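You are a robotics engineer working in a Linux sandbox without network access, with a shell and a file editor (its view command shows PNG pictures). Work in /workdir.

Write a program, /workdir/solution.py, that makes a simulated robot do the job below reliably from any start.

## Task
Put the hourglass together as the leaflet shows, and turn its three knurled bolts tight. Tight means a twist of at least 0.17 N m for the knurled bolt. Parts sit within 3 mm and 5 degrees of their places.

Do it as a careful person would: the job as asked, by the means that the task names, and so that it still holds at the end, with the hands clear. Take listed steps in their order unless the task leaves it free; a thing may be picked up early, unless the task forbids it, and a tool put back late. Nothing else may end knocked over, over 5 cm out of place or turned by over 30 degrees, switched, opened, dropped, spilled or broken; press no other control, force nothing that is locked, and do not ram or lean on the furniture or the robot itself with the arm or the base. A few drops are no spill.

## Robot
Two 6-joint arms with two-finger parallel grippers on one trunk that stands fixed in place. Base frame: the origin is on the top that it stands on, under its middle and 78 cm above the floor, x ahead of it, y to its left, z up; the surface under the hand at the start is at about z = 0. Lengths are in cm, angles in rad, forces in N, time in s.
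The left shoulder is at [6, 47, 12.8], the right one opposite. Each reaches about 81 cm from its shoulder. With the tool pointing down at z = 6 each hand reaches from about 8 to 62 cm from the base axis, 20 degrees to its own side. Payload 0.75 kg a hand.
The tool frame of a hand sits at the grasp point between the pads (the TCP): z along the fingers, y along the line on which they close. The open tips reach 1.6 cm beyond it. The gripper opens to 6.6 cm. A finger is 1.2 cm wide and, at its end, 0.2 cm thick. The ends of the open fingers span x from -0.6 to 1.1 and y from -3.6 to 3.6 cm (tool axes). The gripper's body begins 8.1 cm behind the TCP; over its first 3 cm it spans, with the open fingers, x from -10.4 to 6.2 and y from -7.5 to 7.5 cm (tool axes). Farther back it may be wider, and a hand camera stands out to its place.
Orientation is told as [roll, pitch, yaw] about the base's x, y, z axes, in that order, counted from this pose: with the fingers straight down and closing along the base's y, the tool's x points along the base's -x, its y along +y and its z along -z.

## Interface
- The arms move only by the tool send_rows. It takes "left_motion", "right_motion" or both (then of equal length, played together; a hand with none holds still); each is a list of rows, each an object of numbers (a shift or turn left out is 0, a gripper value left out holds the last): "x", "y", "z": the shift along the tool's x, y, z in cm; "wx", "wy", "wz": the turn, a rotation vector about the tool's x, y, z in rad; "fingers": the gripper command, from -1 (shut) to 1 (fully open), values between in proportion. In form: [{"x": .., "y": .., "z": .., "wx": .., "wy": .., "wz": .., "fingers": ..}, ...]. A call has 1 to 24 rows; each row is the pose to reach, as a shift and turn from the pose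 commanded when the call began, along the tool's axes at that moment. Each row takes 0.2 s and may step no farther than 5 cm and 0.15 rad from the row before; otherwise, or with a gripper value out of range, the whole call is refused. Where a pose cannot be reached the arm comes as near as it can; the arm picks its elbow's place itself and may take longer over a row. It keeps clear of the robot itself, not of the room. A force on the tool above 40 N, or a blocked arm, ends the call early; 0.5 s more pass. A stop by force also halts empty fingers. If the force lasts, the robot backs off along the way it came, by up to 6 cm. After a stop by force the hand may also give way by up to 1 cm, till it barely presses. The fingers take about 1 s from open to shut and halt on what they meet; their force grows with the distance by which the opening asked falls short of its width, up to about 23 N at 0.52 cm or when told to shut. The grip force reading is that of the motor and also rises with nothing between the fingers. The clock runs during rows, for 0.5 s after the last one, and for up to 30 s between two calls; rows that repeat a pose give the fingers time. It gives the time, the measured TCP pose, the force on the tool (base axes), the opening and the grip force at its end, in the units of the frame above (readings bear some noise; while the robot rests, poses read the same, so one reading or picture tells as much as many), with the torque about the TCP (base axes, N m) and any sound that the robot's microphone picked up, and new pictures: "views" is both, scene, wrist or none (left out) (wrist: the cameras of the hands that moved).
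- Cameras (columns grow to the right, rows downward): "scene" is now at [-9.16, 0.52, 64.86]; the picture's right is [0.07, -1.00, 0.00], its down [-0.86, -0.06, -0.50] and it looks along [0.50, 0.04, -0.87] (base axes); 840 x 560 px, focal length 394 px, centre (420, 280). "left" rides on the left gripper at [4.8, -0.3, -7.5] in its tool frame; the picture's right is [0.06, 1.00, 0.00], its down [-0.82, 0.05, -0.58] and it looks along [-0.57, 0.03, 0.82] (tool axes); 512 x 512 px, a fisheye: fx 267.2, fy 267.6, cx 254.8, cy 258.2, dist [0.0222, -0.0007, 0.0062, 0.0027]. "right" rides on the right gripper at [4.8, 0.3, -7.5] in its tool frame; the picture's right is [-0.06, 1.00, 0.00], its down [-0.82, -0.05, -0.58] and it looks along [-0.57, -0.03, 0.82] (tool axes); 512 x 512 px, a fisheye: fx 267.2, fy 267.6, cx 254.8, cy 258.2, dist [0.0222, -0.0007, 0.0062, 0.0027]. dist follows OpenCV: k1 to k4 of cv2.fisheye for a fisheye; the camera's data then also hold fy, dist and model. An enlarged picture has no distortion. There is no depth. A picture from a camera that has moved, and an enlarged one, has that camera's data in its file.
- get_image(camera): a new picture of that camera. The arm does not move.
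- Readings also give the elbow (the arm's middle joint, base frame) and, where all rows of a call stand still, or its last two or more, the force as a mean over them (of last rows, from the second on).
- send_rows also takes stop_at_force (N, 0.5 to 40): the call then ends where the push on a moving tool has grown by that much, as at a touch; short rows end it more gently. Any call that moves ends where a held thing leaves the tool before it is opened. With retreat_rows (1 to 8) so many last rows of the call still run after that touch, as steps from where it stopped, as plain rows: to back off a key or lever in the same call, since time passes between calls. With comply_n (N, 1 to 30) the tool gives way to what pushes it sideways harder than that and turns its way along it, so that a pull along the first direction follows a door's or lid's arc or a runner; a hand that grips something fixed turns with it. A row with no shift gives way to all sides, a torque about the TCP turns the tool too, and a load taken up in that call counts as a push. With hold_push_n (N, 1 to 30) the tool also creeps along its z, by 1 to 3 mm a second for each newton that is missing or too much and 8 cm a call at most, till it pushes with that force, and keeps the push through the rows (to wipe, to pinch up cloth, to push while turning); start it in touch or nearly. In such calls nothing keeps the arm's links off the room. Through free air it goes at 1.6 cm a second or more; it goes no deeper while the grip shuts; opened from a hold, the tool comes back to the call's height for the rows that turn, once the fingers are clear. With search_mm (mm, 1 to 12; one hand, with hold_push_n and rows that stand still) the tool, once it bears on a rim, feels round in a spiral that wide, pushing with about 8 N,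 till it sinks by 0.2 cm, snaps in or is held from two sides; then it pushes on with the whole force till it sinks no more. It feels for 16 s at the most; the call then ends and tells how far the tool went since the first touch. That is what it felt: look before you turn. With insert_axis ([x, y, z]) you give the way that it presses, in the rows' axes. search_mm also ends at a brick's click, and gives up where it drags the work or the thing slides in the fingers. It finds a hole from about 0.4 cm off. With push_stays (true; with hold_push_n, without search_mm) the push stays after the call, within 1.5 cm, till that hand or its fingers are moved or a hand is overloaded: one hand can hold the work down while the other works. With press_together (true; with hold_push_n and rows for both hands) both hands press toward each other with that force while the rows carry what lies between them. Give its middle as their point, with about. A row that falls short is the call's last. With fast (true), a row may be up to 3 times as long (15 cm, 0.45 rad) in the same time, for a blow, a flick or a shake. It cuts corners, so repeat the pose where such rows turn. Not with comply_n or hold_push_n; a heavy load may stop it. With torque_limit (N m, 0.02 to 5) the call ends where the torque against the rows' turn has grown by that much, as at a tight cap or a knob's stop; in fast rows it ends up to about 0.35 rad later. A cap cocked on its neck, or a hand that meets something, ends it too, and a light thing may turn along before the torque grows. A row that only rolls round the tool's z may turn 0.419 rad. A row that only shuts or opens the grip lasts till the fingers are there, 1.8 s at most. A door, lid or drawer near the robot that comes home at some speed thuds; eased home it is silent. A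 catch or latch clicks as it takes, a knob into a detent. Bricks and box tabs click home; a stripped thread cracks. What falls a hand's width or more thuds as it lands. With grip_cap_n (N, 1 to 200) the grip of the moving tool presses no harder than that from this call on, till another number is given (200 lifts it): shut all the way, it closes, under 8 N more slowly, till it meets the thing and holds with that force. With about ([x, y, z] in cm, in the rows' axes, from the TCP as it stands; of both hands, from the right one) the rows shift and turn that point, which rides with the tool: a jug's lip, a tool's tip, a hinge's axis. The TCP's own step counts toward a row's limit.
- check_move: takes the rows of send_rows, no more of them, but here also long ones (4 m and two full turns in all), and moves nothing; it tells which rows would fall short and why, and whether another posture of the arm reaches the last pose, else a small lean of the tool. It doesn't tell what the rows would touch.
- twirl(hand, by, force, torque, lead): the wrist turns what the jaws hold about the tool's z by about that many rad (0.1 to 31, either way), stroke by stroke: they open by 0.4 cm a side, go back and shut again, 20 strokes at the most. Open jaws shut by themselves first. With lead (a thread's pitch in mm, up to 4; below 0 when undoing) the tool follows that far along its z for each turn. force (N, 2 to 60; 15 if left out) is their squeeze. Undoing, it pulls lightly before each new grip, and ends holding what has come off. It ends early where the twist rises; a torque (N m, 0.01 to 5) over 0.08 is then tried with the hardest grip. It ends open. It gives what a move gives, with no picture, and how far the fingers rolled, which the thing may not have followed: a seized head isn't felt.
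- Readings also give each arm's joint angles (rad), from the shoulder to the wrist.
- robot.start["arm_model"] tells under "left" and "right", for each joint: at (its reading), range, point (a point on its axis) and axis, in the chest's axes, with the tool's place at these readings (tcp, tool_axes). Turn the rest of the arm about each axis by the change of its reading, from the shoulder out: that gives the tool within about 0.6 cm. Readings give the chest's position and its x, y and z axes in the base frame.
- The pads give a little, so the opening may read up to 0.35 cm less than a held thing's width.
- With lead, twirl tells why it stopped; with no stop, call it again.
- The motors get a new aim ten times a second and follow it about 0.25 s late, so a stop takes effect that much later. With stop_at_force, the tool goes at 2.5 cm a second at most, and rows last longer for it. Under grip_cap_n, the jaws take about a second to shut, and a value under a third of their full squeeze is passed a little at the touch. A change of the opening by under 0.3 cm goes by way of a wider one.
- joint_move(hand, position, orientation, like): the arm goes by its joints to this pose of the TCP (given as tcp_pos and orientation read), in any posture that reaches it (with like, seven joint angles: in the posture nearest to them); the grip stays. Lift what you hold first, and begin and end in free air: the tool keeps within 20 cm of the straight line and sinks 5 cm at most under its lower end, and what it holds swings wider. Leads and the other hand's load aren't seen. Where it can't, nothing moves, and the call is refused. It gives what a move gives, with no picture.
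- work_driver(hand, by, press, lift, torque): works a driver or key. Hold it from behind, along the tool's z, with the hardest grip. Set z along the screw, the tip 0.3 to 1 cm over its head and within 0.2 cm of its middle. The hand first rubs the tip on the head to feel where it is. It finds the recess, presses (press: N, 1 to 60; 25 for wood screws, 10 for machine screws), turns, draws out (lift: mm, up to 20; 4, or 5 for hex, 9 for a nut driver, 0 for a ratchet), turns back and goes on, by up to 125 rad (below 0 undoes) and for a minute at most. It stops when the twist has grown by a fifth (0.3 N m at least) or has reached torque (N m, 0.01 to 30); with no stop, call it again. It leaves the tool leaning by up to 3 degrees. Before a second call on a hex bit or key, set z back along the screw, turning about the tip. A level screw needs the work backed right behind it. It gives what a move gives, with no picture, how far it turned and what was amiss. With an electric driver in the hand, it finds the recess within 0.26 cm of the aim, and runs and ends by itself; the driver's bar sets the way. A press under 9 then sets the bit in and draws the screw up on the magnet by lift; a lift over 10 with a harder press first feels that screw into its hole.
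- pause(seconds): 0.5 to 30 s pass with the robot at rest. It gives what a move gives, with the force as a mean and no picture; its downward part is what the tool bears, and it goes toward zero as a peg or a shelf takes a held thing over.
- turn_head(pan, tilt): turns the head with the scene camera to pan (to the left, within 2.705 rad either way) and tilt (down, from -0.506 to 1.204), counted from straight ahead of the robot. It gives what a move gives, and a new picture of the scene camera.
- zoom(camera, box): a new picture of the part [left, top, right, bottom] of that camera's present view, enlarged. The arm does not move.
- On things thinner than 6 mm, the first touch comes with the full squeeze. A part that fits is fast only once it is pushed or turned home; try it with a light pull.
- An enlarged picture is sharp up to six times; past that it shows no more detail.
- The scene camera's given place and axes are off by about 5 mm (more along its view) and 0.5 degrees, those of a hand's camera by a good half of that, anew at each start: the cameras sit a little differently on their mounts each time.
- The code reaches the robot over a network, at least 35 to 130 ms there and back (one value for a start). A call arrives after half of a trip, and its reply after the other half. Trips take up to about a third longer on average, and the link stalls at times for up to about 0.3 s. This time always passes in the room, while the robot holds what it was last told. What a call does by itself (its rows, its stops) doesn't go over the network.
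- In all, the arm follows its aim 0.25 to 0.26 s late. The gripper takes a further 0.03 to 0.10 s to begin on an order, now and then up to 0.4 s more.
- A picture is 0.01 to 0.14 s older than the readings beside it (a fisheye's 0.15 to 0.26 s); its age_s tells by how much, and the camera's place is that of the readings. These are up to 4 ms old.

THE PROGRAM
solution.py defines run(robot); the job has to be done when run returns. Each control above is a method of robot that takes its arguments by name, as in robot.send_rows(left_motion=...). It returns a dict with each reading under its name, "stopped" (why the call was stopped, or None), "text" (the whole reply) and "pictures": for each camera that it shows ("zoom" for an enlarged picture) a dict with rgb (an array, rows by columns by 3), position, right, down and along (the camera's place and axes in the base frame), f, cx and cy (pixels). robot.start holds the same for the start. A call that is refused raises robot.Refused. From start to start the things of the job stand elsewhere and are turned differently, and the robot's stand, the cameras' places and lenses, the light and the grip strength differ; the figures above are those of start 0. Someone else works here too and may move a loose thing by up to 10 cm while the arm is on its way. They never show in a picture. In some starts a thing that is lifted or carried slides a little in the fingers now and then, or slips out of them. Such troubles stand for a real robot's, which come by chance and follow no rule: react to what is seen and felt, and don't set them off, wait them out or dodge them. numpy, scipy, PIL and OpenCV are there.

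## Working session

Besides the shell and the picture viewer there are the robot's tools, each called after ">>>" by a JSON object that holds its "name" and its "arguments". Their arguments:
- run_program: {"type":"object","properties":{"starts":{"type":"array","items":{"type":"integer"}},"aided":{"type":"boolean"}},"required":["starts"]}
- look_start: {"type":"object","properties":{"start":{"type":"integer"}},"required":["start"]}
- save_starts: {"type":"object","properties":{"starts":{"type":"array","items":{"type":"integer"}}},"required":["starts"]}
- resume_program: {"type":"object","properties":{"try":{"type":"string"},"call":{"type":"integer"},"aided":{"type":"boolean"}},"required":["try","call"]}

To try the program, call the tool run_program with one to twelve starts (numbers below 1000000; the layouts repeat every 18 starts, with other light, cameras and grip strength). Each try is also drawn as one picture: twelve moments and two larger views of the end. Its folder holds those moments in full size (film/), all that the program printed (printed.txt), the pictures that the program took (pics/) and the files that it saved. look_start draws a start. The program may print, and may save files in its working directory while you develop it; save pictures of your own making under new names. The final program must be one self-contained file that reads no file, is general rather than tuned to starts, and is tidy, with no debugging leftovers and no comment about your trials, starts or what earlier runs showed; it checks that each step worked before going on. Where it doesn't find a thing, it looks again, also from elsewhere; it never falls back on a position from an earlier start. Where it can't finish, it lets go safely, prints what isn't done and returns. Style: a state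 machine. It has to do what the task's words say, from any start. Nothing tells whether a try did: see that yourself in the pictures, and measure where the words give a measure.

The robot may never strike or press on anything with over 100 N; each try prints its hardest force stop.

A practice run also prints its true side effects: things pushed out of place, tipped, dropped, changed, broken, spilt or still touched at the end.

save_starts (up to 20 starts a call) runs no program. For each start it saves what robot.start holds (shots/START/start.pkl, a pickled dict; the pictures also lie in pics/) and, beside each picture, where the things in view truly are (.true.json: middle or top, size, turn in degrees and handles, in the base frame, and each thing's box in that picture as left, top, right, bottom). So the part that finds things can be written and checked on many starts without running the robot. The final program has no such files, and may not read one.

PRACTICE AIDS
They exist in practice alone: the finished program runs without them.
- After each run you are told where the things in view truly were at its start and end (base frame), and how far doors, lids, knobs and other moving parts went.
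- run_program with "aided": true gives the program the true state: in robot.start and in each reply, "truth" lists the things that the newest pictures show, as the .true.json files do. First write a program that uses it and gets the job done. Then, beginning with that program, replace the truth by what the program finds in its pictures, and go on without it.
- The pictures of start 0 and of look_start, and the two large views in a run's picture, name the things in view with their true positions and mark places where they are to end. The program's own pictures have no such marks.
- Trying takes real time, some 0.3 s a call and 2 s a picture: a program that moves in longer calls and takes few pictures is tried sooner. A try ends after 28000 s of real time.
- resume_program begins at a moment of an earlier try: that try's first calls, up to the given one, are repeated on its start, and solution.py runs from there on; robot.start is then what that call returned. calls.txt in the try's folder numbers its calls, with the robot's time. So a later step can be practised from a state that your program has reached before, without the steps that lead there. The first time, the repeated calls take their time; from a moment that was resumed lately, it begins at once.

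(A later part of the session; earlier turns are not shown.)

>>> {"name": "run_program", "arguments": {"starts": [32,33,34,35,18,20,23,25,29,28,31,22], "aided": true}}

```text
start 32: the program ran to its end; ended at 1277 s after 822 calls; force stops 0; side effects: none; picture: runs/024_start32/film.png
truly, at the start (base frame, cm): hourglass base middle [24.9, -2.0, 1.3], turned -176.0 degrees; dark cork ring middle [21.5, 30.4, 0.9], turned 84.0 degrees; dark cork ring middle [50.0, 16.2, 0.9], turned -135.0 degrees; sand glass middle [12.1, 9.6, 5.6], turned -50.0 degrees; walnut pillar middle [24.6, 17.6, 8.2], turned -88.0 degrees; walnut pillar middle [30.6, 17.8, 8.2], turned -88.0 degrees; walnut pillar middle [36.6, 18.1, 8.2], turned -88.0 degrees; three-armed top plate middle [46.9, -13.4, 0.6], turned -11.0 degrees; knurled bolt middle [23.9, -15.7, 8.5], turned -121.0 degrees; knurled bolt middle [29.0, -18.8, 8.5], turned -121.0 degrees; knurled bolt middle [34.2, -21.9, 8.5], turned -121.0 degrees; bolt block middle [29.0, -18.6, 2.0], turned -121.0 degrees; peg board middle [30.7, 13.8, 2.0], turned -88.0 degrees; rolled green yoga mat middle [52.5, -33.8, 6.1], its own corners [[83.0, -30.7, 5.6], [22.0, -30.7, 5.5], [22.0, -45.2, 6.1], [83.0, -45.2, 6.2]], 11% lying open; leaflet middle [66.8, 1.0, 13.3], turned -85.0 degrees
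truly, at the end (base frame, cm): hourglass base middle [21.4, -3.1, 1.3], turned 131.0 degrees; dark cork ring middle [21.3, -3.1, 2.6], turned 114.0 degrees; dark cork ring middle [21.3, -3.2, 13.3], turned 161.0 degrees; sand glass middle [21.3, -3.1, 8.0], turned -97.0 degrees; walnut pillar middle [25.7, -4.6, 8.4], turned 149.0 degrees; walnut pillar middle [20.5, 1.4, 8.4], turned -115.0 degrees; walnut pillar middle [17.9, -6.1, 8.4], turned -177.0 degrees; three-armed top plate middle [21.1, -1.9, 14.8], turned 11.0 degrees; knurled bolt middle [25.7, -4.6, 9.1], turned -138.0 degrees; knurled bolt middle [20.5, 1.4, 9.1], turned -119.0 degrees; knurled bolt middle [17.9, -6.2, 9.1], turned -132.0 degrees; bolt block middle [28.9, -18.7, 2.0], turned -122.0 degrees; rolled green yoga mat middle [52.5, -33.8, 6.1], its own corners [[83.0, -30.7, 5.6], [22.0, -30.7, 5.5], [22.0, -45.2, 6.1], [83.0, -45.2, 6.2]], 11% lying open; flaxseed eye pillow middle [27.6, -57.5, 1.2]; peg board middle [30.6, 13.8, 2.0], turned -87.0 degrees; cork yoga block middle [47.0, -60.0, 3.8], turned -2.0 degrees
done; the bolts took 0.29, 0.25, 0.31 N m
calls 822 cpu 134 MB 191

start 33: the program ran to its end; ended at 1299 s after 847 calls; force stops 0; side effects: none; picture: runs/024_start33/film.png
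truly, at the start (base frame, cm): hourglass base middle [25.9, 2.7, 1.3], turned -95.0 degrees; dark cork ring middle [49.1, 14.4, 0.9], turned -112.0 degrees; dark cork ring middle [19.5, 35.9, 0.9], turned -139.0 degrees; sand glass middle [6.3, 32.4, 5.6], turned -22.0 degrees; walnut pillar middle [26.9, 27.7, 8.2], turned -93.0 degrees; walnut pillar middle [32.9, 27.5, 8.2], turned -93.0 degrees; walnut pillar middle [38.9, 27.2, 8.2], turned -93.0 degrees; three-armed top plate middle [45.4, -6.2, 0.6], turned 166.0 degrees; knurled bolt middle [21.0, -14.1, 8.5], turned -88.0 degrees; knurled bolt middle [27.0, -13.9, 8.5], turned -88.0 degrees; knurled bolt middle [33.0, -13.7, 8.5], turned -88.0 degrees; peg board middle [32.7, 23.5, 2.0], turned -93.0 degrees; flaxseed eye pillow middle [27.6, -52.5, 1.2]; cork yoga block middle [47.0, -55.0, 3.8], turned -2.0 degrees; rolled green yoga mat middle [52.5, -28.8, 6.1], its own corners [[83.0, -25.7, 5.6], [22.0, -25.7, 5.5], [22.0, -40.2, 6.1], [83.0, -40.2, 6.2]], 11% lying open; leaflet middle [67.9, 8.3, 13.3], turned -97.0 degrees
truly, at the end (base frame, cm): hourglass base middle [26.3, 3.4, 1.3], turned -101.0 degrees; dark cork ring middle [26.3, 3.5, 2.6], turned -147.0 degrees; dark cork ring middle [26.3, 3.5, 13.3], turned 44.0 degrees; sand glass middle [26.3, 3.5, 8.0], turned -138.0 degrees; walnut pillar middle [24.9, 7.8, 8.4], turned -118.0 degrees; walnut pillar middle [30.9, 2.6, 8.4], turned -76.0 degrees; walnut pillar middle [23.3, -0.1, 8.4], turned 166.0 degrees; three-armed top plate middle [25.6, 2.6, 14.8], turned 139.0 degrees; knurled bolt middle [30.9, 2.6, 9.1], turned -70.0 degrees; knurled bolt middle [24.8, 7.8, 9.1], turned -57.0 degrees; knurled bolt middle [23.3, -0.1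, 9.1], turned -44.0 degrees; peg board middle [32.8, 23.4, 2.0], turned -93.0 degrees; flaxseed eye pillow middle [27.6, -52.5, 1.2]; rolled green yoga mat middle [52.5, -28.8, 6.1], its own corners [[83.0, -25.7, 5.6], [22.0, -25.7, 5.5], [22.0, -40.2, 6.1], [83.0, -40.2, 6.2]], 11% lying open; bolt block middle [26.8, -13.8, 2.0], turned -88.0 degrees; cork yoga block middle [47.0, -55.0, 3.8], turned -2.0 degrees
done; the bolts took 0.27, 0.29, 0.36 N m
calls 847 cpu 133 MB 185

start 34: the program ran to its end; ended at 1362 s after 877 calls; force stops 0; side effects: none; picture: runs/024_start34/film.png
truly, at the start (base frame, cm): hourglass base middle [26.0, -9.1, 1.3], turned -97.0 degrees; dark cork ring middle [14.2, -0.5, 0.9], turned 72.0 degrees; dark cork ring middle [39.3, 27.0, 0.9], turned 123.0 degrees; sand glass middle [27.1, 5.3, 6.1], turned -94.0 degrees; walnut pillar middle [26.2, 12.9, 8.2], turned -94.0 degrees; walnut pillar middle [32.2, 12.4, 8.2], turned -94.0 degrees; walnut pillar middle [38.2, 11.9, 8.2], turned -94.0 degrees; three-armed top plate middle [45.7, -19.8, 0.6], turned -44.0 degrees; knurled bolt middle [18.2, -21.9, 8.5], turned -93.0 degrees; knurled bolt middle [24.2, -22.3, 8.5], turned -93.0 degrees; knurled bolt middle [30.2, -22.6, 8.5], turned -93.0 degrees; bolt block middle [24.1, -22.2, 2.0], turned -93.0 degrees; peg board middle [31.9, 8.4, 2.0], turned -94.0 degrees; rolled green yoga mat middle [52.5, -38.8, 6.1], its own corners [[83.0, -35.7, 5.6], [22.0, -35.7, 5.5], [22.0, -50.2, 6.1], [83.0, -50.2, 6.2]], 11% lying open; leaflet middle [66.1, -1.2, 13.3], turned -90.0 degrees
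truly, at the end (base frame, cm): hourglass base middle [24.6, -8.7, 1.3], turned -106.0 degrees; dark cork ring middle [24.6, -8.7, 2.6], turned 38.0 degrees; dark cork ring middle [24.6, -8.7, 13.3], turned 73.0 degrees; sand glass middle [24.6, -8.6, 8.0], turned -109.0 degrees; walnut pillar middle [29.0, -10.0, 8.4], turned -22.0 degrees; walnut pillar middle [23.5, -4.3, 8.4], turned -114.0 degrees; walnut pillar middle [21.3, -11.9, 8.4], turned 177.0 degrees; three-armed top plate middle [24.3, -7.5, 14.8], turned 14.0 degrees; knurled bolt middle [29.0, -10.0, 9.1], turned -79.0 degrees; knurled bolt middle [23.5, -4.3, 9.1], turned -54.0 degrees; knurled bolt middle [21.3, -12.0, 9.1], turned -52.0 degrees; bolt block middle [24.1, -22.3, 2.0], turned -93.0 degrees; rolled green yoga mat middle [52.5, -38.8, 6.1], its own corners [[83.0, -35.7, 5.6], [22.0, -35.7, 5.5], [22.0, -50.2, 6.1], [83.0, -50.2, 6.2]], 11% lying open; flaxseed eye pillow middle [27.6, -62.5, 1.2]; peg board middle [31.9, 8.5, 2.0], turned -94.0 degrees; hand towel middle [54.1, 47.0, 0.3], its own corners [[29.7, 61.5, 0.4], [29.5, 33.8, 0.4], [77.7, 33.1, 0.4], [77.9, 60.7, 0.3]], 100% lying open
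done; the bolts took 0.28, 0.31, 0.27 N m
calls 877 cpu 139 MB 189

start 35: the program ran to its end; ended at 1870 s after 1344 calls; force stops 0; side effects: none; picture: runs/024_start35/film.png
truly, at the start (base frame, cm): hourglass base middle [30.2, -2.3, 1.3], turned -91.0 degrees; dark cork ring middle [36.7, 25.4, 0.9], turned -36.0 degrees; dark cork ring middle [17.1, -4.2, 0.9], turned -27.0 degrees; sand glass middle [23.5, 39.1, 5.6], turned 25.0 degrees; walnut pillar middle [13.3, 21.8, 8.2], turned -97.0 degrees; walnut pillar middle [19.3, 21.1, 8.2], turned -97.0 degrees; walnut pillar middle [25.2, 20.3, 8.2], turned -97.0 degrees; three-armed top plate middle [45.6, 0.4, 0.6], turned -107.0 degrees; knurled bolt middle [28.8, -14.6, 8.5], turned -109.0 degrees; knurled bolt middle [34.5, -16.6, 8.5], turned -109.0 degrees; knurled bolt middle [40.2, -18.5, 8.5], turned -109.0 degrees; bolt block middle [34.4, -16.4, 2.0], turned -109.0 degrees; peg board middle [18.8, 17.1, 2.0], turned -97.0 degrees; rolled green yoga mat middle [52.5, -33.8, 6.1], its own corners [[83.0, -30.7, 5.6], [22.0, -30.7, 5.5], [22.0, -45.2, 6.1], [83.0, -45.2, 6.2]], 11% lying open; leaflet middle [66.1, 3.1, 13.3], turned -94.0 degrees
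truly, at the end (base frame, cm): hourglass base middle [30.1, -2.3, 1.3], turned -90.0 degrees; dark cork ring middle [30.0, -2.2, 13.3], turned -49.0 degrees; dark cork ring middle [30.0, -2.2, 2.6], turned -40.0 degrees; sand glass middle [30.0, -2.2, 8.0], turned 68.0 degrees; walnut pillar middle [34.7, -2.3, 8.4], turned -20.0 degrees; walnut pillar middle [27.8, 1.7, 8.4], turned -100.0 degrees; walnut pillar middle [27.8, -6.2, 8.4], turned -166.0 degrees; three-armed top plate middle [31.3, -2.3, 14.8], turned -91.0 degrees; knurled bolt middle [34.7, -2.3, 9.1], turned -64.0 degrees; knurled bolt middle [27.8, 1.7, 9.1], turned -65.0 degrees; knurled bolt middle [27.7, -6.2, 9.1], turned -52.0 degrees; bolt block middle [34.4, -16.5, 2.0], turned -109.0 degrees; rolled green yoga mat middle [52.5, -33.8, 6.1], its own corners [[83.0, -30.7, 5.6], [22.0, -30.7, 5.5], [22.0, -45.2, 6.1], [83.0, -45.2, 6.2]], 11% lying open; peg board middle [18.8, 17.1, 2.0], turned -97.0 degrees; flaxseed eye pillow middle [27.6, -57.5, 1.2]; cork yoga block middle [47.0, -60.0, 3.8], turned -2.0 degrees
setback at the pillar 3: the pillar does not go in
done; the bolts took 0.23, 0.24, 0.26 N m
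calls 1344 cpu 188 MB 186

start 18: the program ran to its end; ended at 1737 s after 1054 calls; force stops 0; side effects: none; picture: runs/024_start18/film.png
truly, at the start (base frame, cm): hourglass base middle [28.3, -5.4, 1.3], turned -87.0 degrees; dark cork ring middle [8.9, 7.6, 0.9], turned -57.0 degrees; dark cork ring middle [38.9, 26.8, 0.9], turned -47.0 degrees; sand glass middle [16.8, 27.3, 5.6], turned -3.0 degrees; walnut pillar middle [28.7, 18.1, 8.2], turned -86.0 degrees; walnut pillar middle [34.6, 18.5, 8.2], turned -86.0 degrees; walnut pillar middle [40.6, 18.9, 8.2], turned -86.0 degrees; three-armed top plate middle [45.0, -10.7, 0.6], turned -49.0 degrees; knurled bolt middle [21.6, -27.3, 8.5], turned -74.0 degrees; knurled bolt middle [27.3, -25.7, 8.5], turned -74.0 degrees; knurled bolt middle [33.1, -24.1, 8.5], turned -74.0 degrees; peg board middle [34.9, 14.5, 2.0], turned -86.0 degrees; bolt block middle [27.2, -25.7, 2.0], turned -74.0 degrees; rolled green yoga mat middle [52.5, -38.8, 6.1], its own corners [[83.0, -35.7, 5.6], [22.0, -35.7, 5.5], [22.0, -50.2, 6.1], [83.0, -50.2, 6.2]], 11% lying open; leaflet middle [67.4, -4.1, 13.3], turned -82.0 degrees
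truly, at the end (base frame, cm): hourglass base middle [28.2, -5.4, 1.3], turned -106.0 degrees; dark cork ring middle [28.2, -5.5, 2.6], turned -63.0 degrees; dark cork ring middle [28.1, -5.6, 13.3], turned -93.0 degrees; sand glass middle [28.1, -5.5, 8.0], turned -121.0 degrees; walnut pillar middle [32.5, -6.7, 8.4], turned -58.0 degrees; walnut pillar middle [27.1, -1.0, 8.4], turned -118.0 degrees; walnut pillar middle [24.9, -8.6, 8.4], turned 169.0 degrees; three-armed top plate middle [29.3, -5.7, 14.8], turned -106.0 degrees; knurled bolt middle [24.9, -8.6, 9.1], turned -56.0 degrees; knurled bolt middle [27.1, -0.9, 9.1], turned -66.0 degrees; knurled bolt middle [32.6, -6.7, 9.1], turned -29.0 degrees; bolt block middle [27.2, -25.7, 2.0], turned -74.0 degrees; rolled green yoga mat middle [52.5, -38.8, 6.1], its own corners [[83.0, -35.7, 5.6], [22.0, -35.7, 5.5], [22.0, -50.2, 6.1], [83.0, -50.2, 6.2]], 11% lying open; peg board middle [34.9, 14.5, 2.0], turned -86.0 degrees; flaxseed eye pillow middle [27.6, -62.5, 1.2]; hand towel middle [54.1, 47.0, 0.3], its own corners [[29.7, 61.5, 0.4], [29.5, 33.8, 0.4], [77.7, 33.1, 0.4], [77.9, 60.7, 0.3]], 100% lying open
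setback at the sand glass: the left arm stopped short: stopped in row 8 (left hand): the held thing left the tool; the commanded pose is now the measured one
setback at the sand glass: the fingers did not close on the sand glass
setback at the sand glass: the fingers did not close on the sand glass
setback at the sand glass: the fingers did not close on the sand glass
setback at the top plate: the right arm stopped short: stopped in row 9 (right hand): the held thing left the tool; the commanded pose is now the measured one
done; the bolts took 0.28, 0.27, 0.32 N m
calls 1054 cpu 175 MB 211

start 20: the program ran to its end; ended at 1488 s after 950 calls; force stops 0; side effects: none; picture: runs/024_start20/film.png
truly, at the start (base frame, cm): hourglass base middle [26.1, -9.0, 1.3], turned -87.0 degrees; dark cork ring middle [23.0, 34.3, 0.9], turned 40.0 degrees; dark cork ring middle [16.7, 3.5, 0.9], turned -93.0 degrees; sand glass middle [8.3, 9.0, 5.6], turned 125.0 degrees; walnut pillar middle [26.6, 17.5, 8.2], turned -94.0 degrees; walnut pillar middle [32.6, 17.1, 8.2], turned -94.0 degrees; walnut pillar middle [38.6, 16.6, 8.2], turned -94.0 degrees; three-armed top plate middle [44.0, -7.8, 0.6], turned -12.0 degrees; knurled bolt middle [25.5, -27.1, 8.5], turned -65.0 degrees; knurled bolt middle [31.0, -24.6, 8.5], turned -65.0 degrees; knurled bolt middle [36.4, -22.0, 8.5], turned -65.0 degrees; bolt block middle [30.8, -24.5, 2.0], turned -65.0 degrees; peg board middle [32.3, 13.1, 2.0], turned -94.0 degrees; rolled green yoga mat middle [52.5, -38.8, 6.1], its own corners [[83.0, -35.7, 5.6], [22.0, -35.7, 5.5], [22.0, -50.2, 6.1], [83.0, -50.2, 6.2]], 11% lying open; leaflet middle [66.8, -8.6, 13.3], turned -90.0 degrees
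truly, at the end (base frame, cm): hourglass base middle [24.7, -8.7, 1.3], turned -96.0 degrees; dark cork ring middle [24.8, -8.8, 13.3], turned 127.0 degrees; dark cork ring middle [24.8, -8.8, 2.6], turned -129.0 degrees; sand glass middle [24.8, -8.8, 8.0], turned 118.0 degrees; walnut pillar middle [29.3, -9.3, 8.4], turned -161.0 degrees; walnut pillar middle [22.9, -4.5, 8.4], turned -131.0 degrees; walnut pillar middle [22.1, -12.4, 8.4], turned -175.0 degrees; three-armed top plate middle [24.4, -7.6, 14.8], turned 23.0 degrees; knurled bolt middle [22.0, -12.4, 9.1], turned -20.0 degrees; knurled bolt middle [29.3, -9.3, 9.1], turned -21.0 degrees; knurled bolt middle [22.9, -4.5, 9.1], turned -25.0 degrees; bolt block middle [30.8, -24.6, 2.0], turned -65.0 degrees; rolled green yoga mat middle [52.5, -38.8, 6.1], its own corners [[83.0, -35.7, 5.6], [22.0, -35.7, 5.5], [22.0, -50.2, 6.1], [83.0, -50.2, 6.2]], 11% lying open; peg board middle [32.2, 13.1, 2.0], turned -94.0 degrees; flaxseed eye pillow middle [27.6, -62.5, 1.2]; hand towel middle [54.1, 47.0, 0.3], its own corners [[29.7, 61.5, 0.4], [29.5, 33.8, 0.4], [77.7, 33.1, 0.4], [77.9, 60.7, 0.3]], 100% lying open
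setback at the bolt 3: the right arm stopped short: stopped in row 11 (right hand): the held thing left the tool; the commanded pose is now the measured one
done; the bolts took 0.24, 0.27, 0.24 N m
calls 950 cpu 148 MB 203

start 23: the program ran to its end; ended at 1550 s after 1024 calls; force stops 0; side effects: none; picture: runs/024_start23/film.png
truly, at the start (base frame, cm): hourglass base middle [26.5, -2.7, 1.3], turned -93.0 degrees; dark cork ring middle [11.4, 33.3, 0.9], turned -153.0 degrees; dark cork ring middle [34.7, 35.3, 0.9], turned 159.0 degrees; sand glass middle [27.0, 12.8, 6.1], turned -77.0 degrees; walnut pillar middle [23.9, 19.8, 8.2], turned -77.0 degrees; walnut pillar middle [29.7, 21.1, 8.2], turned -77.0 degrees; walnut pillar middle [35.6, 22.4, 8.2], turned -77.0 degrees; three-armed top plate middle [46.4, -17.3, 0.6], turned 44.0 degrees; knurled bolt middle [15.3, -19.0, 8.5], turned -79.0 degrees; knurled bolt middle [21.2, -17.9, 8.5], turned -79.0 degrees; knurled bolt middle [27.1, -16.8, 8.5], turned -79.0 degrees; peg board middle [30.6, 17.2, 2.0], turned -77.0 degrees; bolt block middle [21.0, -17.8, 2.0], turned -79.0 degrees; rolled green yoga mat middle [52.5, -33.8, 6.1], its own corners [[83.0, -30.7, 5.6], [22.0, -30.7, 5.5], [22.0, -45.2, 6.1], [83.0, -45.2, 6.2]], 11% lying open; leaflet middle [67.7, -2.4, 13.3], turned -95.0 degrees
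truly, at the end (base frame, cm): hourglass base middle [24.7, -1.6, 1.3], turned -111.0 degrees; dark cork ring middle [24.7, -1.6, 13.3], turned 66.0 degrees; dark cork ring middle [24.7, -1.6, 2.6], turned 166.0 degrees; sand glass middle [24.7, -1.6, 8.0], turned -114.0 degrees; walnut pillar middle [29.0, -3.2, 8.4], turned -45.0 degrees; walnut pillar middle [24.0, 3.0, 8.4], turned -138.0 degrees; walnut pillar middle [21.2, -4.5, 8.4], turned -175.0 degrees; three-armed top plate middle [23.8, -2.3, 14.8], turned 129.0 degrees; knurled bolt middle [29.0, -3.2, 9.1], turned -85.0 degrees; knurled bolt middle [24.0, 3.0, 9.1], turned -68.0 degrees; knurled bolt middle [21.1, -4.4, 9.1], turned -80.0 degrees; bolt block middle [21.0, -17.8, 2.0], turned -79.0 degrees; peg board middle [30.6, 17.2, 2.0], turned -78.0 degrees; rolled green yoga mat middle [52.5, -33.8, 6.1], its own corners [[83.0, -30.7, 5.6], [22.0, -30.7, 5.5], [22.0, -45.2, 6.1], [83.0, -45.2, 6.2]], 11% lying open; flaxseed eye pillow middle [27.6, -57.5, 1.2]; cork yoga block middle [47.0, -60.0, 3.8], turned -2.0 degrees
setback at the pillar 2: the left arm did not get where it was sent
done; the bolts took 0.34, 0.37, 0.27 N m
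calls 1024 cpu 164 MB 192

start 25: the program ran to its end; ended at 1352 s after 847 calls; force stops 0; side effects: none; picture: runs/024_start25/film.png
truly, at the start (base frame, cm): hourglass base middle [22.0, -3.5, 1.3], turned 167.0 degrees; dark cork ring middle [36.9, 25.7, 0.9], turned -141.0 degrees; dark cork ring middle [49.6, 20.9, 0.9], turned 1.0 degrees; sand glass middle [20.4, 36.2, 5.6], turned -110.0 degrees; walnut pillar middle [17.2, 16.5, 8.2], turned -87.0 degrees; walnut pillar middle [23.2, 16.8, 8.2], turned -87.0 degrees; walnut pillar middle [29.1, 17.1, 8.2], turned -87.0 degrees; three-armed top plate middle [41.1, -1.9, 0.6], turned -32.0 degrees; knurled bolt middle [17.8, -21.1, 8.5], turned -78.0 degrees; knurled bolt middle [23.7, -19.8, 8.5], turned -78.0 degrees; knurled bolt middle [29.5, -18.6, 8.5], turned -78.0 degrees; bolt block middle [23.5, -19.8, 2.0], turned -78.0 degrees; peg board middle [23.3, 12.8, 2.0], turned -87.0 degrees; rolled green yoga mat middle [52.5, -33.8, 6.1], its own corners [[83.0, -30.7, 5.6], [22.0, -30.7, 5.5], [22.0, -45.2, 6.1], [83.0, -45.2, 6.2]], 11% lying open; leaflet middle [67.7, 3.4, 13.3], turned -99.0 degrees
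truly, at the end (base frame, cm): hourglass base middle [21.1, -3.0, 1.3], turned 153.0 degrees; dark cork ring middle [21.1, -3.1, 13.3], turned 178.0 degrees; dark cork ring middle [21.1, -3.1, 2.6], turned -54.0 degrees; sand glass middle [21.1, -3.1, 8.0], turned 90.0 degrees; walnut pillar middle [25.7, -2.8, 8.4], turned -173.0 degrees; walnut pillar middle [18.6, 0.8, 8.4], turned -101.0 degrees; walnut pillar middle [19.0, -7.1, 8.4], turned -143.0 degrees; three-armed top plate middle [20.5, -2.1, 14.8], turned 33.0 degrees; knurled bolt middle [18.6, 0.8, 9.1], turned -52.0 degrees; knurled bolt middle [19.1, -7.1, 9.1], turned -48.0 degrees; knurled bolt middle [25.7, -2.7, 9.1], turned -27.0 degrees; bolt block middle [23.5, -19.8, 2.0], turned -78.0 degrees; rolled green yoga mat middle [52.5, -33.8, 6.1], its own corners [[83.0, -30.7, 5.6], [22.0, -30.7, 5.5], [22.0, -45.2, 6.1], [83.0, -45.2, 6.2]], 11% lying open; flaxseed eye pillow middle [27.6, -57.5, 1.2]; peg board middle [23.3, 12.9, 2.0], turned -88.0 degrees; cork yoga block middle [47.0, -60.0, 3.8], turned -2.0 degrees
setback at the sand glass: the fingers did not close on the sand glass
done; the bolts took 0.27, 0.29, 0.29 N m
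calls 847 cpu 148 MB 191

start 29: the program ran to its end; ended at 1336 s after 836 calls; force stops 0; side effects: none; picture: runs/024_start29/film.png
truly, at the start (base frame, cm): hourglass base middle [22.6, -2.9, 1.3], turned -80.0 degrees; dark cork ring middle [12.6, 21.0, 0.9], turned 53.0 degrees; dark cork ring middle [33.4, 29.4, 0.9], turned 163.0 degrees; sand glass middle [7.5, 9.8, 5.6], turned -81.0 degrees; walnut pillar middle [31.1, 17.6, 8.2], turned -84.0 degrees; walnut pillar middle [37.1, 18.1, 8.2], turned -84.0 degrees; walnut pillar middle [43.1, 18.7, 8.2], turned -84.0 degrees; three-armed top plate middle [44.4, -2.6, 0.6], turned -75.0 degrees; knurled bolt middle [26.6, -16.3, 8.5], turned -103.0 degrees; knurled bolt middle [32.5, -17.6, 8.5], turned -103.0 degrees; knurled bolt middle [38.3, -19.0, 8.5], turned -103.0 degrees; bolt block middle [32.4, -17.5, 2.0], turned -103.0 degrees; peg board middle [37.5, 14.2, 2.0], turned -84.0 degrees; rolled green yoga mat middle [52.5, -33.8, 6.1], its own corners [[83.0, -30.7, 5.6], [22.0, -30.7, 5.5], [22.0, -45.2, 6.1], [83.0, -45.2, 6.2]], 11% lying open; leaflet middle [63.8, 9.4, 13.3], turned -85.0 degrees
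truly, at the end (base frame, cm): hourglass base middle [22.2, -2.8, 1.3], turned -85.0 degrees; dark cork ring middle [22.2, -2.8, 13.3], turned 129.0 degrees; dark cork ring middle [22.2, -2.8, 2.6], turned 110.0 degrees; sand glass middle [22.2, -2.9, 8.0], turned -76.0 degrees; walnut pillar middle [26.8, -2.4, 8.4], turned 159.0 degrees; walnut pillar middle [19.6, 1.0, 8.4], turned -115.0 degrees; walnut pillar middle [20.3, -6.9, 8.4], turned -159.0 degrees; three-armed top plate middle [23.4, -2.6, 14.8], turned -85.0 degrees; knurled bolt middle [26.8, -2.4, 9.1], turned -72.0 degrees; knurled bolt middle [19.6, 1.0, 9.1], turned -57.0 degrees; knurled bolt middle [20.3, -6.9, 9.1], turned -73.0 degrees; bolt block middle [32.3, -17.6, 2.0], turned -103.0 degrees; rolled green yoga mat middle [52.5, -33.8, 6.1], its own corners [[83.0, -30.7, 5.6], [22.0, -30.7, 5.5], [22.0, -45.2, 6.1], [83.0, -45.2, 6.2]], 11% lying open; flaxseed eye pillow middle [27.6, -57.5, 1.2]; peg board middle [37.4, 14.2, 2.0], turned -84.0 degrees; cork yoga block middle [47.0, -60.0, 3.8], turned -2.0 degrees
setback at the upper ring: the cork ring is not where it was
done; the bolts took 0.34, 0.28, 0.31 N m
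calls 836 cpu 140 MB 191

start 28: the program ran to its end; ended at 1280 s after 813 calls; force stops 0; side effects: none; picture: runs/024_start28/film.png
truly, at the start (base frame, cm): hourglass base middle [24.1, -2.9, 1.3], turned 174.0 degrees; dark cork ring middle [38.9, 25.2, 0.9], turned -149.0 degrees; dark cork ring middle [45.2, 14.2, 0.9], turned 1.0 degrees; sand glass middle [16.4, 34.1, 5.6], turned -100.0 degrees; walnut pillar middle [16.9, 20.5, 8.2], turned -87.0 degrees; walnut pillar middle [22.9, 20.7, 8.2], turned -87.0 degrees; walnut pillar middle [28.9, 21.0, 8.2], turned -87.0 degrees; three-armed top plate middle [44.0, 2.6, 0.6], turned -146.0 degrees; knurled bolt middle [25.9, -15.6, 8.5], turned -95.0 degrees; knurled bolt middle [31.9, -16.0, 8.5], turned -95.0 degrees; knurled bolt middle [37.8, -16.5, 8.5], turned -95.0 degrees; bolt block middle [31.7, -15.9, 2.0], turned -95.0 degrees; peg board middle [23.1, 16.8, 2.0], turned -87.0 degrees; rolled green yoga mat middle [52.5, -33.8, 6.1], its own corners [[83.0, -30.7, 5.6], [22.0, -30.7, 5.5], [22.0, -45.2, 6.1], [83.0, -45.2, 6.2]], 11% lying open; leaflet middle [67.8, 6.7, 13.3], turned -104.0 degrees
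truly, at the end (base frame, cm): hourglass base middle [21.9, -2.6, 1.3], turned 156.0 degrees; dark cork ring middle [21.8, -2.7, 13.3], turned -158.0 degrees; dark cork ring middle [21.9, -2.7, 2.6], turned -22.0 degrees; sand glass middle [21.8, -2.7, 8.0], turned -34.0 degrees; walnut pillar middle [26.5, -2.1, 8.4], turned -171.0 degrees; walnut pillar middle [19.2, 1.1, 8.4], turned -96.0 degrees; walnut pillar middle [20.0, -6.8, 8.4], turned -157.0 degrees; three-armed top plate middle [21.5, -3.6, 14.8], turned 156.0 degrees; knurled bolt middle [26.5, -2.2, 9.1], turned -72.0 degrees; knurled bolt middle [19.2, 1.1, 9.1], turned -64.0 degrees; knurled bolt middle [20.0, -6.8, 9.1], turned -77.0 degrees; bolt block middle [31.7, -16.1, 2.0], turned -95.0 degrees; rolled green yoga mat middle [52.5, -33.8, 6.1], its own corners [[83.0, -30.7, 5.6], [22.0, -30.7, 5.5], [22.0, -45.2, 6.1], [83.0, -45.2, 6.2]], 11% lying open; peg board middle [23.0, 16.8, 2.0], turned -87.0 degrees; flaxseed eye pillow middle [27.6, -57.5, 1.2]; cork yoga block middle [47.0, -60.0, 3.8], turned -2.0 degrees
done; the bolts took 0.32, 0.28, 0.27 N m
calls 813 cpu 140 MB 190

start 31: the program ran to its end; ended at 1322 s after 834 calls; force stops 0; side effects: none; picture: runs/024_start31/film.png
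truly, at the start (base frame, cm): hourglass base middle [29.1, -7.1, 1.3], turned -70.0 degrees; dark cork ring middle [12.7, -14.6, 0.9], turned -177.0 degrees; dark cork ring middle [15.6, 7.8, 0.9], turned -171.0 degrees; sand glass middle [32.3, 24.1, 5.6], turned -128.0 degrees; walnut pillar middle [25.3, 13.8, 8.2], turned -81.0 degrees; walnut pillar middle [31.3, 14.7, 8.2], turned -81.0 degrees; walnut pillar middle [37.2, 15.7, 8.2], turned -81.0 degrees; three-armed top plate middle [46.2, -10.3, 0.6], turned -83.0 degrees; knurled bolt middle [20.3, -22.9, 8.5], turned -78.0 degrees; knurled bolt middle [26.2, -21.6, 8.5], turned -78.0 degrees; knurled bolt middle [32.0, -20.4, 8.5], turned -78.0 degrees; bolt block middle [26.0, -21.6, 2.0], turned -78.0 degrees; peg board middle [31.9, 10.8, 2.0], turned -81.0 degrees; rolled green yoga mat middle [52.5, -38.8, 6.1], its own corners [[83.0, -35.7, 5.6], [22.0, -35.7, 5.5], [22.0, -50.2, 6.1], [83.0, -50.2, 6.2]], 11% lying open; leaflet middle [66.6, 1.8, 13.3], turned -100.0 degrees
truly, at the end (base frame, cm): hourglass base middle [27.7, -6.6, 1.3], turned -78.0 degrees; dark cork ring middle [27.7, -6.6, 2.6], turned 166.0 degrees; dark cork ring middle [27.8, -6.6, 13.3], turned 172.0 degrees; sand glass middle [27.8, -6.6, 8.0], turned -160.0 degrees; walnut pillar middle [32.2, -5.6, 8.4], turned -143.0 degrees; walnut pillar middle [24.6, -3.1, 8.4], turned -82.0 degrees; walnut pillar middle [26.3, -10.9, 8.4], turned -145.0 degrees; three-armed top plate middle [28.8, -6.3, 14.8], turned -78.0 degrees; knurled bolt middle [24.6, -3.1, 9.1], turned -55.0 degrees; knurled bolt middle [26.3, -10.9, 9.1], turned -58.0 degrees; knurled bolt middle [32.2, -5.6, 9.1], turned -36.0 degrees; bolt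 block middle [26.0, -21.6, 2.0], turned -78.0 degrees; rolled green yoga mat middle [52.5, -38.8, 6.1], its own corners [[83.0, -35.7, 5.6], [22.0, -35.7, 5.5], [22.0, -50.2, 6.1], [83.0, -50.2, 6.2]], 11% lying open; peg board middle [31.8, 10.8, 2.0], turned -80.0 degrees; flaxseed eye pillow middle [27.6, -62.5, 1.2]; hand towel middle [54.1, 47.0, 0.3], its own corners [[29.7, 61.5, 0.4], [29.5, 33.8, 0.4], [77.7, 33.1, 0.4], [77.9, 60.7, 0.3]], 100% lying open
done; the bolts took 0.30, 0.29, 0.29 N m
calls 834 cpu 143 MB 191

start 22: the program ran to its end; ended at 857 s after 489 calls; force stops 0; side effects: hourglass pillar1 on the floor; hourglass pillar0 is still touched; picture: runs/024_start22/film.png
truly, at the start (base frame, cm): hourglass base middle [28.0, -2.4, 1.3], turned -93.0 degrees; dark cork ring middle [7.4, 13.1, 0.9], turned 78.0 degrees; dark cork ring middle [25.6, 32.8, 0.9], turned -46.0 degrees; sand glass middle [41.2, 35.2, 5.6], turned 1.0 degrees; walnut pillar middle [29.3, 23.1, 8.2], turned -128.0 degrees; walnut pillar middle [34.0, 19.5, 8.2], turned -128.0 degrees; walnut pillar middle [38.8, 15.8, 8.2], turned -128.0 degrees; three-armed top plate middle [43.3, -12.1, 0.6], turned 100.0 degrees; knurled bolt middle [15.1, -19.1, 8.5], turned -80.0 degrees; knurled bolt middle [21.0, -18.0, 8.5], turned -80.0 degrees; knurled bolt middle [26.9, -17.0, 8.5], turned -80.0 degrees; bolt block middle [20.9, -18.0, 2.0], turned -80.0 degrees; peg board middle [31.6, 16.3, 2.0], turned -128.0 degrees; rolled green yoga mat middle [52.5, -33.8, 6.1], its own corners [[83.0, -30.7, 5.6], [22.0, -30.7, 5.5], [22.0, -45.2, 6.1], [83.0, -45.2, 6.2]], 11% lying open; leaflet middle [66.7, 1.4, 13.3], turned -92.0 degrees
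truly, at the end (base frame, cm): hourglass base middle [26.9, -3.0, 1.3], turned -78.0 degrees; dark cork ring middle [26.9, -3.1, 2.6], turned 119.0 degrees; dark cork ring middle [26.9, -3.1, 13.3], turned 41.0 degrees; sand glass middle [26.9, -3.1, 8.0], turned -32.0 degrees; walnut pillar middle [28.8, 34.9, 23.4], turned -104.0 degrees; walnut pillar middle [30.1, 3.7, 0.9], turned 51.0 degrees; three-armed top plate middle [43.3, -12.1, 0.6], turned 100.0 degrees; knurled bolt middle [15.1, -19.1, 8.5], turned -80.0 degrees; knurled bolt middle [21.0, -18.0, 8.5], turned -80.0 degrees; knurled bolt middle [26.9, -17.0, 8.5], turned -80.0 degrees; bolt block middle [20.9, -18.0, 2.0], turned -80.0 degrees; rolled green yoga mat middle [52.5, -33.8, 6.1], its own corners [[83.0, -30.7, 5.6], [22.0, -30.7, 5.5], [22.0, -45.2, 6.1], [83.0, -45.2, 6.2]], 11% lying open; peg board middle [31.6, 16.3, 2.0], turned -128.0 degrees; flaxseed eye pillow middle [27.6, -57.5, 1.2]; cork yoga block middle [47.0, -60.0, 3.8], turned -2.0 degrees; hand towel middle [54.1, 52.0, 0.3], its own corners [[29.7, 66.5, 0.4], [29.5, 38.8, 0.4], [77.7, 38.1, 0.4], [77.9, 65.7, 0.3]], 100% lying open
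setback at the pillar 2: the left arm did not get where it was sent
setback at the pillar 2: a pillar has been moved
setback at the pillar 2: the pillar or its place is not to be seen
setback at the pillar 2: the left arm did not get where it was sent
setback at the pillar 2: no free spot for the pillar
setback at the pillar 2: no free spot for the pillar
setback at the pillar 2: no free spot for the pillar
setback at the pillar 2: no free spot for the pillar
setback at the pillar 2: no free spot for the pillar
setback at the pillar 2: no free spot for the pillar
not done: the pillar 1 is not in place; the pillar 2 is not in place; the pillar 3 is not in place; the top plate is not in place; the bolt 1 is not in place; the bolt 2 is not in place; the bolt 3 is not in place; bolt 1 is not tight; bolt 2 is not tight; bolt 3 is not tight
calls 489 cpu 141 MB 189
```

```bash
cd /workdir; cp -r src dev/src_024; grep -n "STATE\|TROUBLE\|NEWPOS\|CALL" runs/024_start22/log.txt | sed -n '/step 3/,$p' | awk '{$1=$1};1' | cut -c1-130 | grep -v "STATE \(centre\|enter\)" | head -70
```

```text
322:[154 243s] STATE approach step 3 cpu 21 left pillar 2
330:[162 261s] STATE grip step 3 cpu 22 left pillar 2
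333:[164 266s] STATE carry step 3 cpu 22 left pillar 2
342:[171 279s] STATE align step 3 cpu 23 left pillar 2
369:[186 294s] STATE insert step 3 cpu 24 left pillar 2
376:[189 296s] STATE release step 3 cpu 24 left pillar 2
377:[190 298s] NEWPOS walnut pillar [32.6 -2.7 8.4] yaw -85.0 tilt 0
385:[193 302s] STATE accept step 3 cpu 25 left pillar 2
386:[193 302s] STATE choose step 3 cpu 25 left pillar 2
388:[194 302s] STATE approach step 4 cpu 25 left pillar 3
400:[206 326s] STATE grip step 4 cpu 26 left pillar 3
403:[208 330s] STATE carry step 4 cpu 26 left pillar 3
412:[214 340s] STATE align step 4 cpu 27 left pillar 3
439:[229 356s] STATE peck step 4 cpu 30 left pillar 3
470:[251 385s] STATE insert step 4 cpu 31 left pillar 3
477:[254 388s] STATE peck step 4 cpu 32 left pillar 3
519:[284 426s] STATE insert step 4 cpu 34 left pillar 3
529:[290 436s] STATE peck step 4 cpu 35 left pillar 3
561:[313 466s] STATE insert step 4 cpu 38 left pillar 3
568:[316 470s] STATE release step 4 cpu 39 left pillar 3
569:[317 473s] NEWPOS hourglass base [27.3 -2.8 1.3] yaw -84.0 tilt 0
570:[317 473s] NEWPOS dark cork ring [27.3 -2.8 2.6] yaw 113.0 tilt 0
571:[317 473s] NEWPOS dark cork ring [27.3 -2.8 13.3] yaw 35.0 tilt 0
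572:[317 473s] NEWPOS walnut pillar [23.9 0.9 8.4] yaw -132.0 tilt 7
573:[317 473s] NEWPOS walnut pillar [31.9 -2.3 8.4] yaw -75.0 tilt 0
575:[318 478s] NEWPOS sand glass [27.3 -2.9 8. ] yaw -37.0 tilt 0
576:[318 478s] NEWPOS walnut pillar [-38.4 6.9 -77.1] yaw -106.0 tilt 90
577:[318 478s] CALL send_rows {} -> None | left joints allow a turn about the tool's z of: [3.142, -2.967] heard: thud, thud
579:[318 478s] TROUBLE the left arm did not get where it was sent
581:[318 478s] STATE recover step 4 cpu 39 left pillar 3
585:[322 490s] STATE find_base step 4 cpu 39 left pillar 3
587:[324 490s] STATE tour step 4 cpu 39 left pillar 3
610:[348 547s] STATE survey step 4 cpu 41 left pillar 3
685:[348 547s] STATE choose step 4 cpu 47 left pillar 3
687:[349 547s] STATE approach step 4 cpu 48 left pillar 3
694:[355 562s] STATE grip step 4 cpu 49 left pillar 3
701:[361 578s] STATE carry step 4 cpu 49 left pillar 3
703:[363 578s] TROUBLE a pillar has been moved
705:[363 578s] STATE recover step 4 cpu 49 left pillar 3
707:[364 581s] STATE find_base step 4 cpu 49 left pillar 3
709:[366 581s] STATE tour step 4 cpu 49 left pillar 3
721:[378 610s] STATE survey step 4 cpu 50 left pillar 3
815:[378 610s] STATE choose step 4 cpu 72 left pillar 3
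816:[378 610s] STATE carry step 4 cpu 72 left pillar 3
825:[384 643s] STATE align step 4 cpu 74 left pillar 3
866:[410 672s] STATE peck step 4 cpu 76 left pillar 3
890:[429 700s] NEWPOS dark cork ring [26.4 -2.5 13.5] yaw 41.0 tilt 4
891:[429 700s] NEWPOS walnut pillar [31.1 -1.7 8.7] yaw -70.0 tilt 4
910:[440 710s] TROUBLE the pillar or its place is not to be seen
912:[440 710s] STATE recover step 4 cpu 80 left pillar 3
916:[444 727s] NEWPOS walnut pillar [30.1 3.7 0.9] yaw 51.0 tilt 90
918:[444 727s] TROUBLE the left arm did not get where it was sent
920:[444 727s] STATE recover step 4 cpu 80 left pillar 3
923:[447 734s] STATE find_base step 4 cpu 80 left pillar 3
925:[449 734s] STATE tour step 4 cpu 80 left pillar 3
937:[461 763s] STATE survey step 4 cpu 81 left pillar 3
1025:[461 763s] STATE choose step 4 cpu 100 left pillar 3
1026:[461 763s] STATE set_down step 4 cpu 100 left pillar 3
1027:[461 763s] TROUBLE no free spot for the pillar
1029:[461 763s] STATE recover step 4 cpu 100 left pillar 3
1030:[461 763s] STATE find_base step 4 cpu 100 left pillar 3
1032:[463 763s] STATE tour step 4 cpu 100 left pillar 3
1044:[475 810s] STATE survey step 4 cpu 101 left pillar 3
1127:[475 810s] STATE choose step 4 cpu 119 left pillar 3
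1128:[475 810s] STATE set_down step 4 cpu 119 left pillar 3
1129:[475 810s] TROUBLE no free spot for the pillar
1131:[475 810s] STATE recover step 4 cpu 119 left pillar 3
1132:[475 810s] STATE find_base step 4 cpu 120 left pillar 3
1134:[477 810s] STATE tour step 4 cpu 120 left pillar 3
1146:[489 857s] STATE survey step 4 cpu 120 left pillar 3
```

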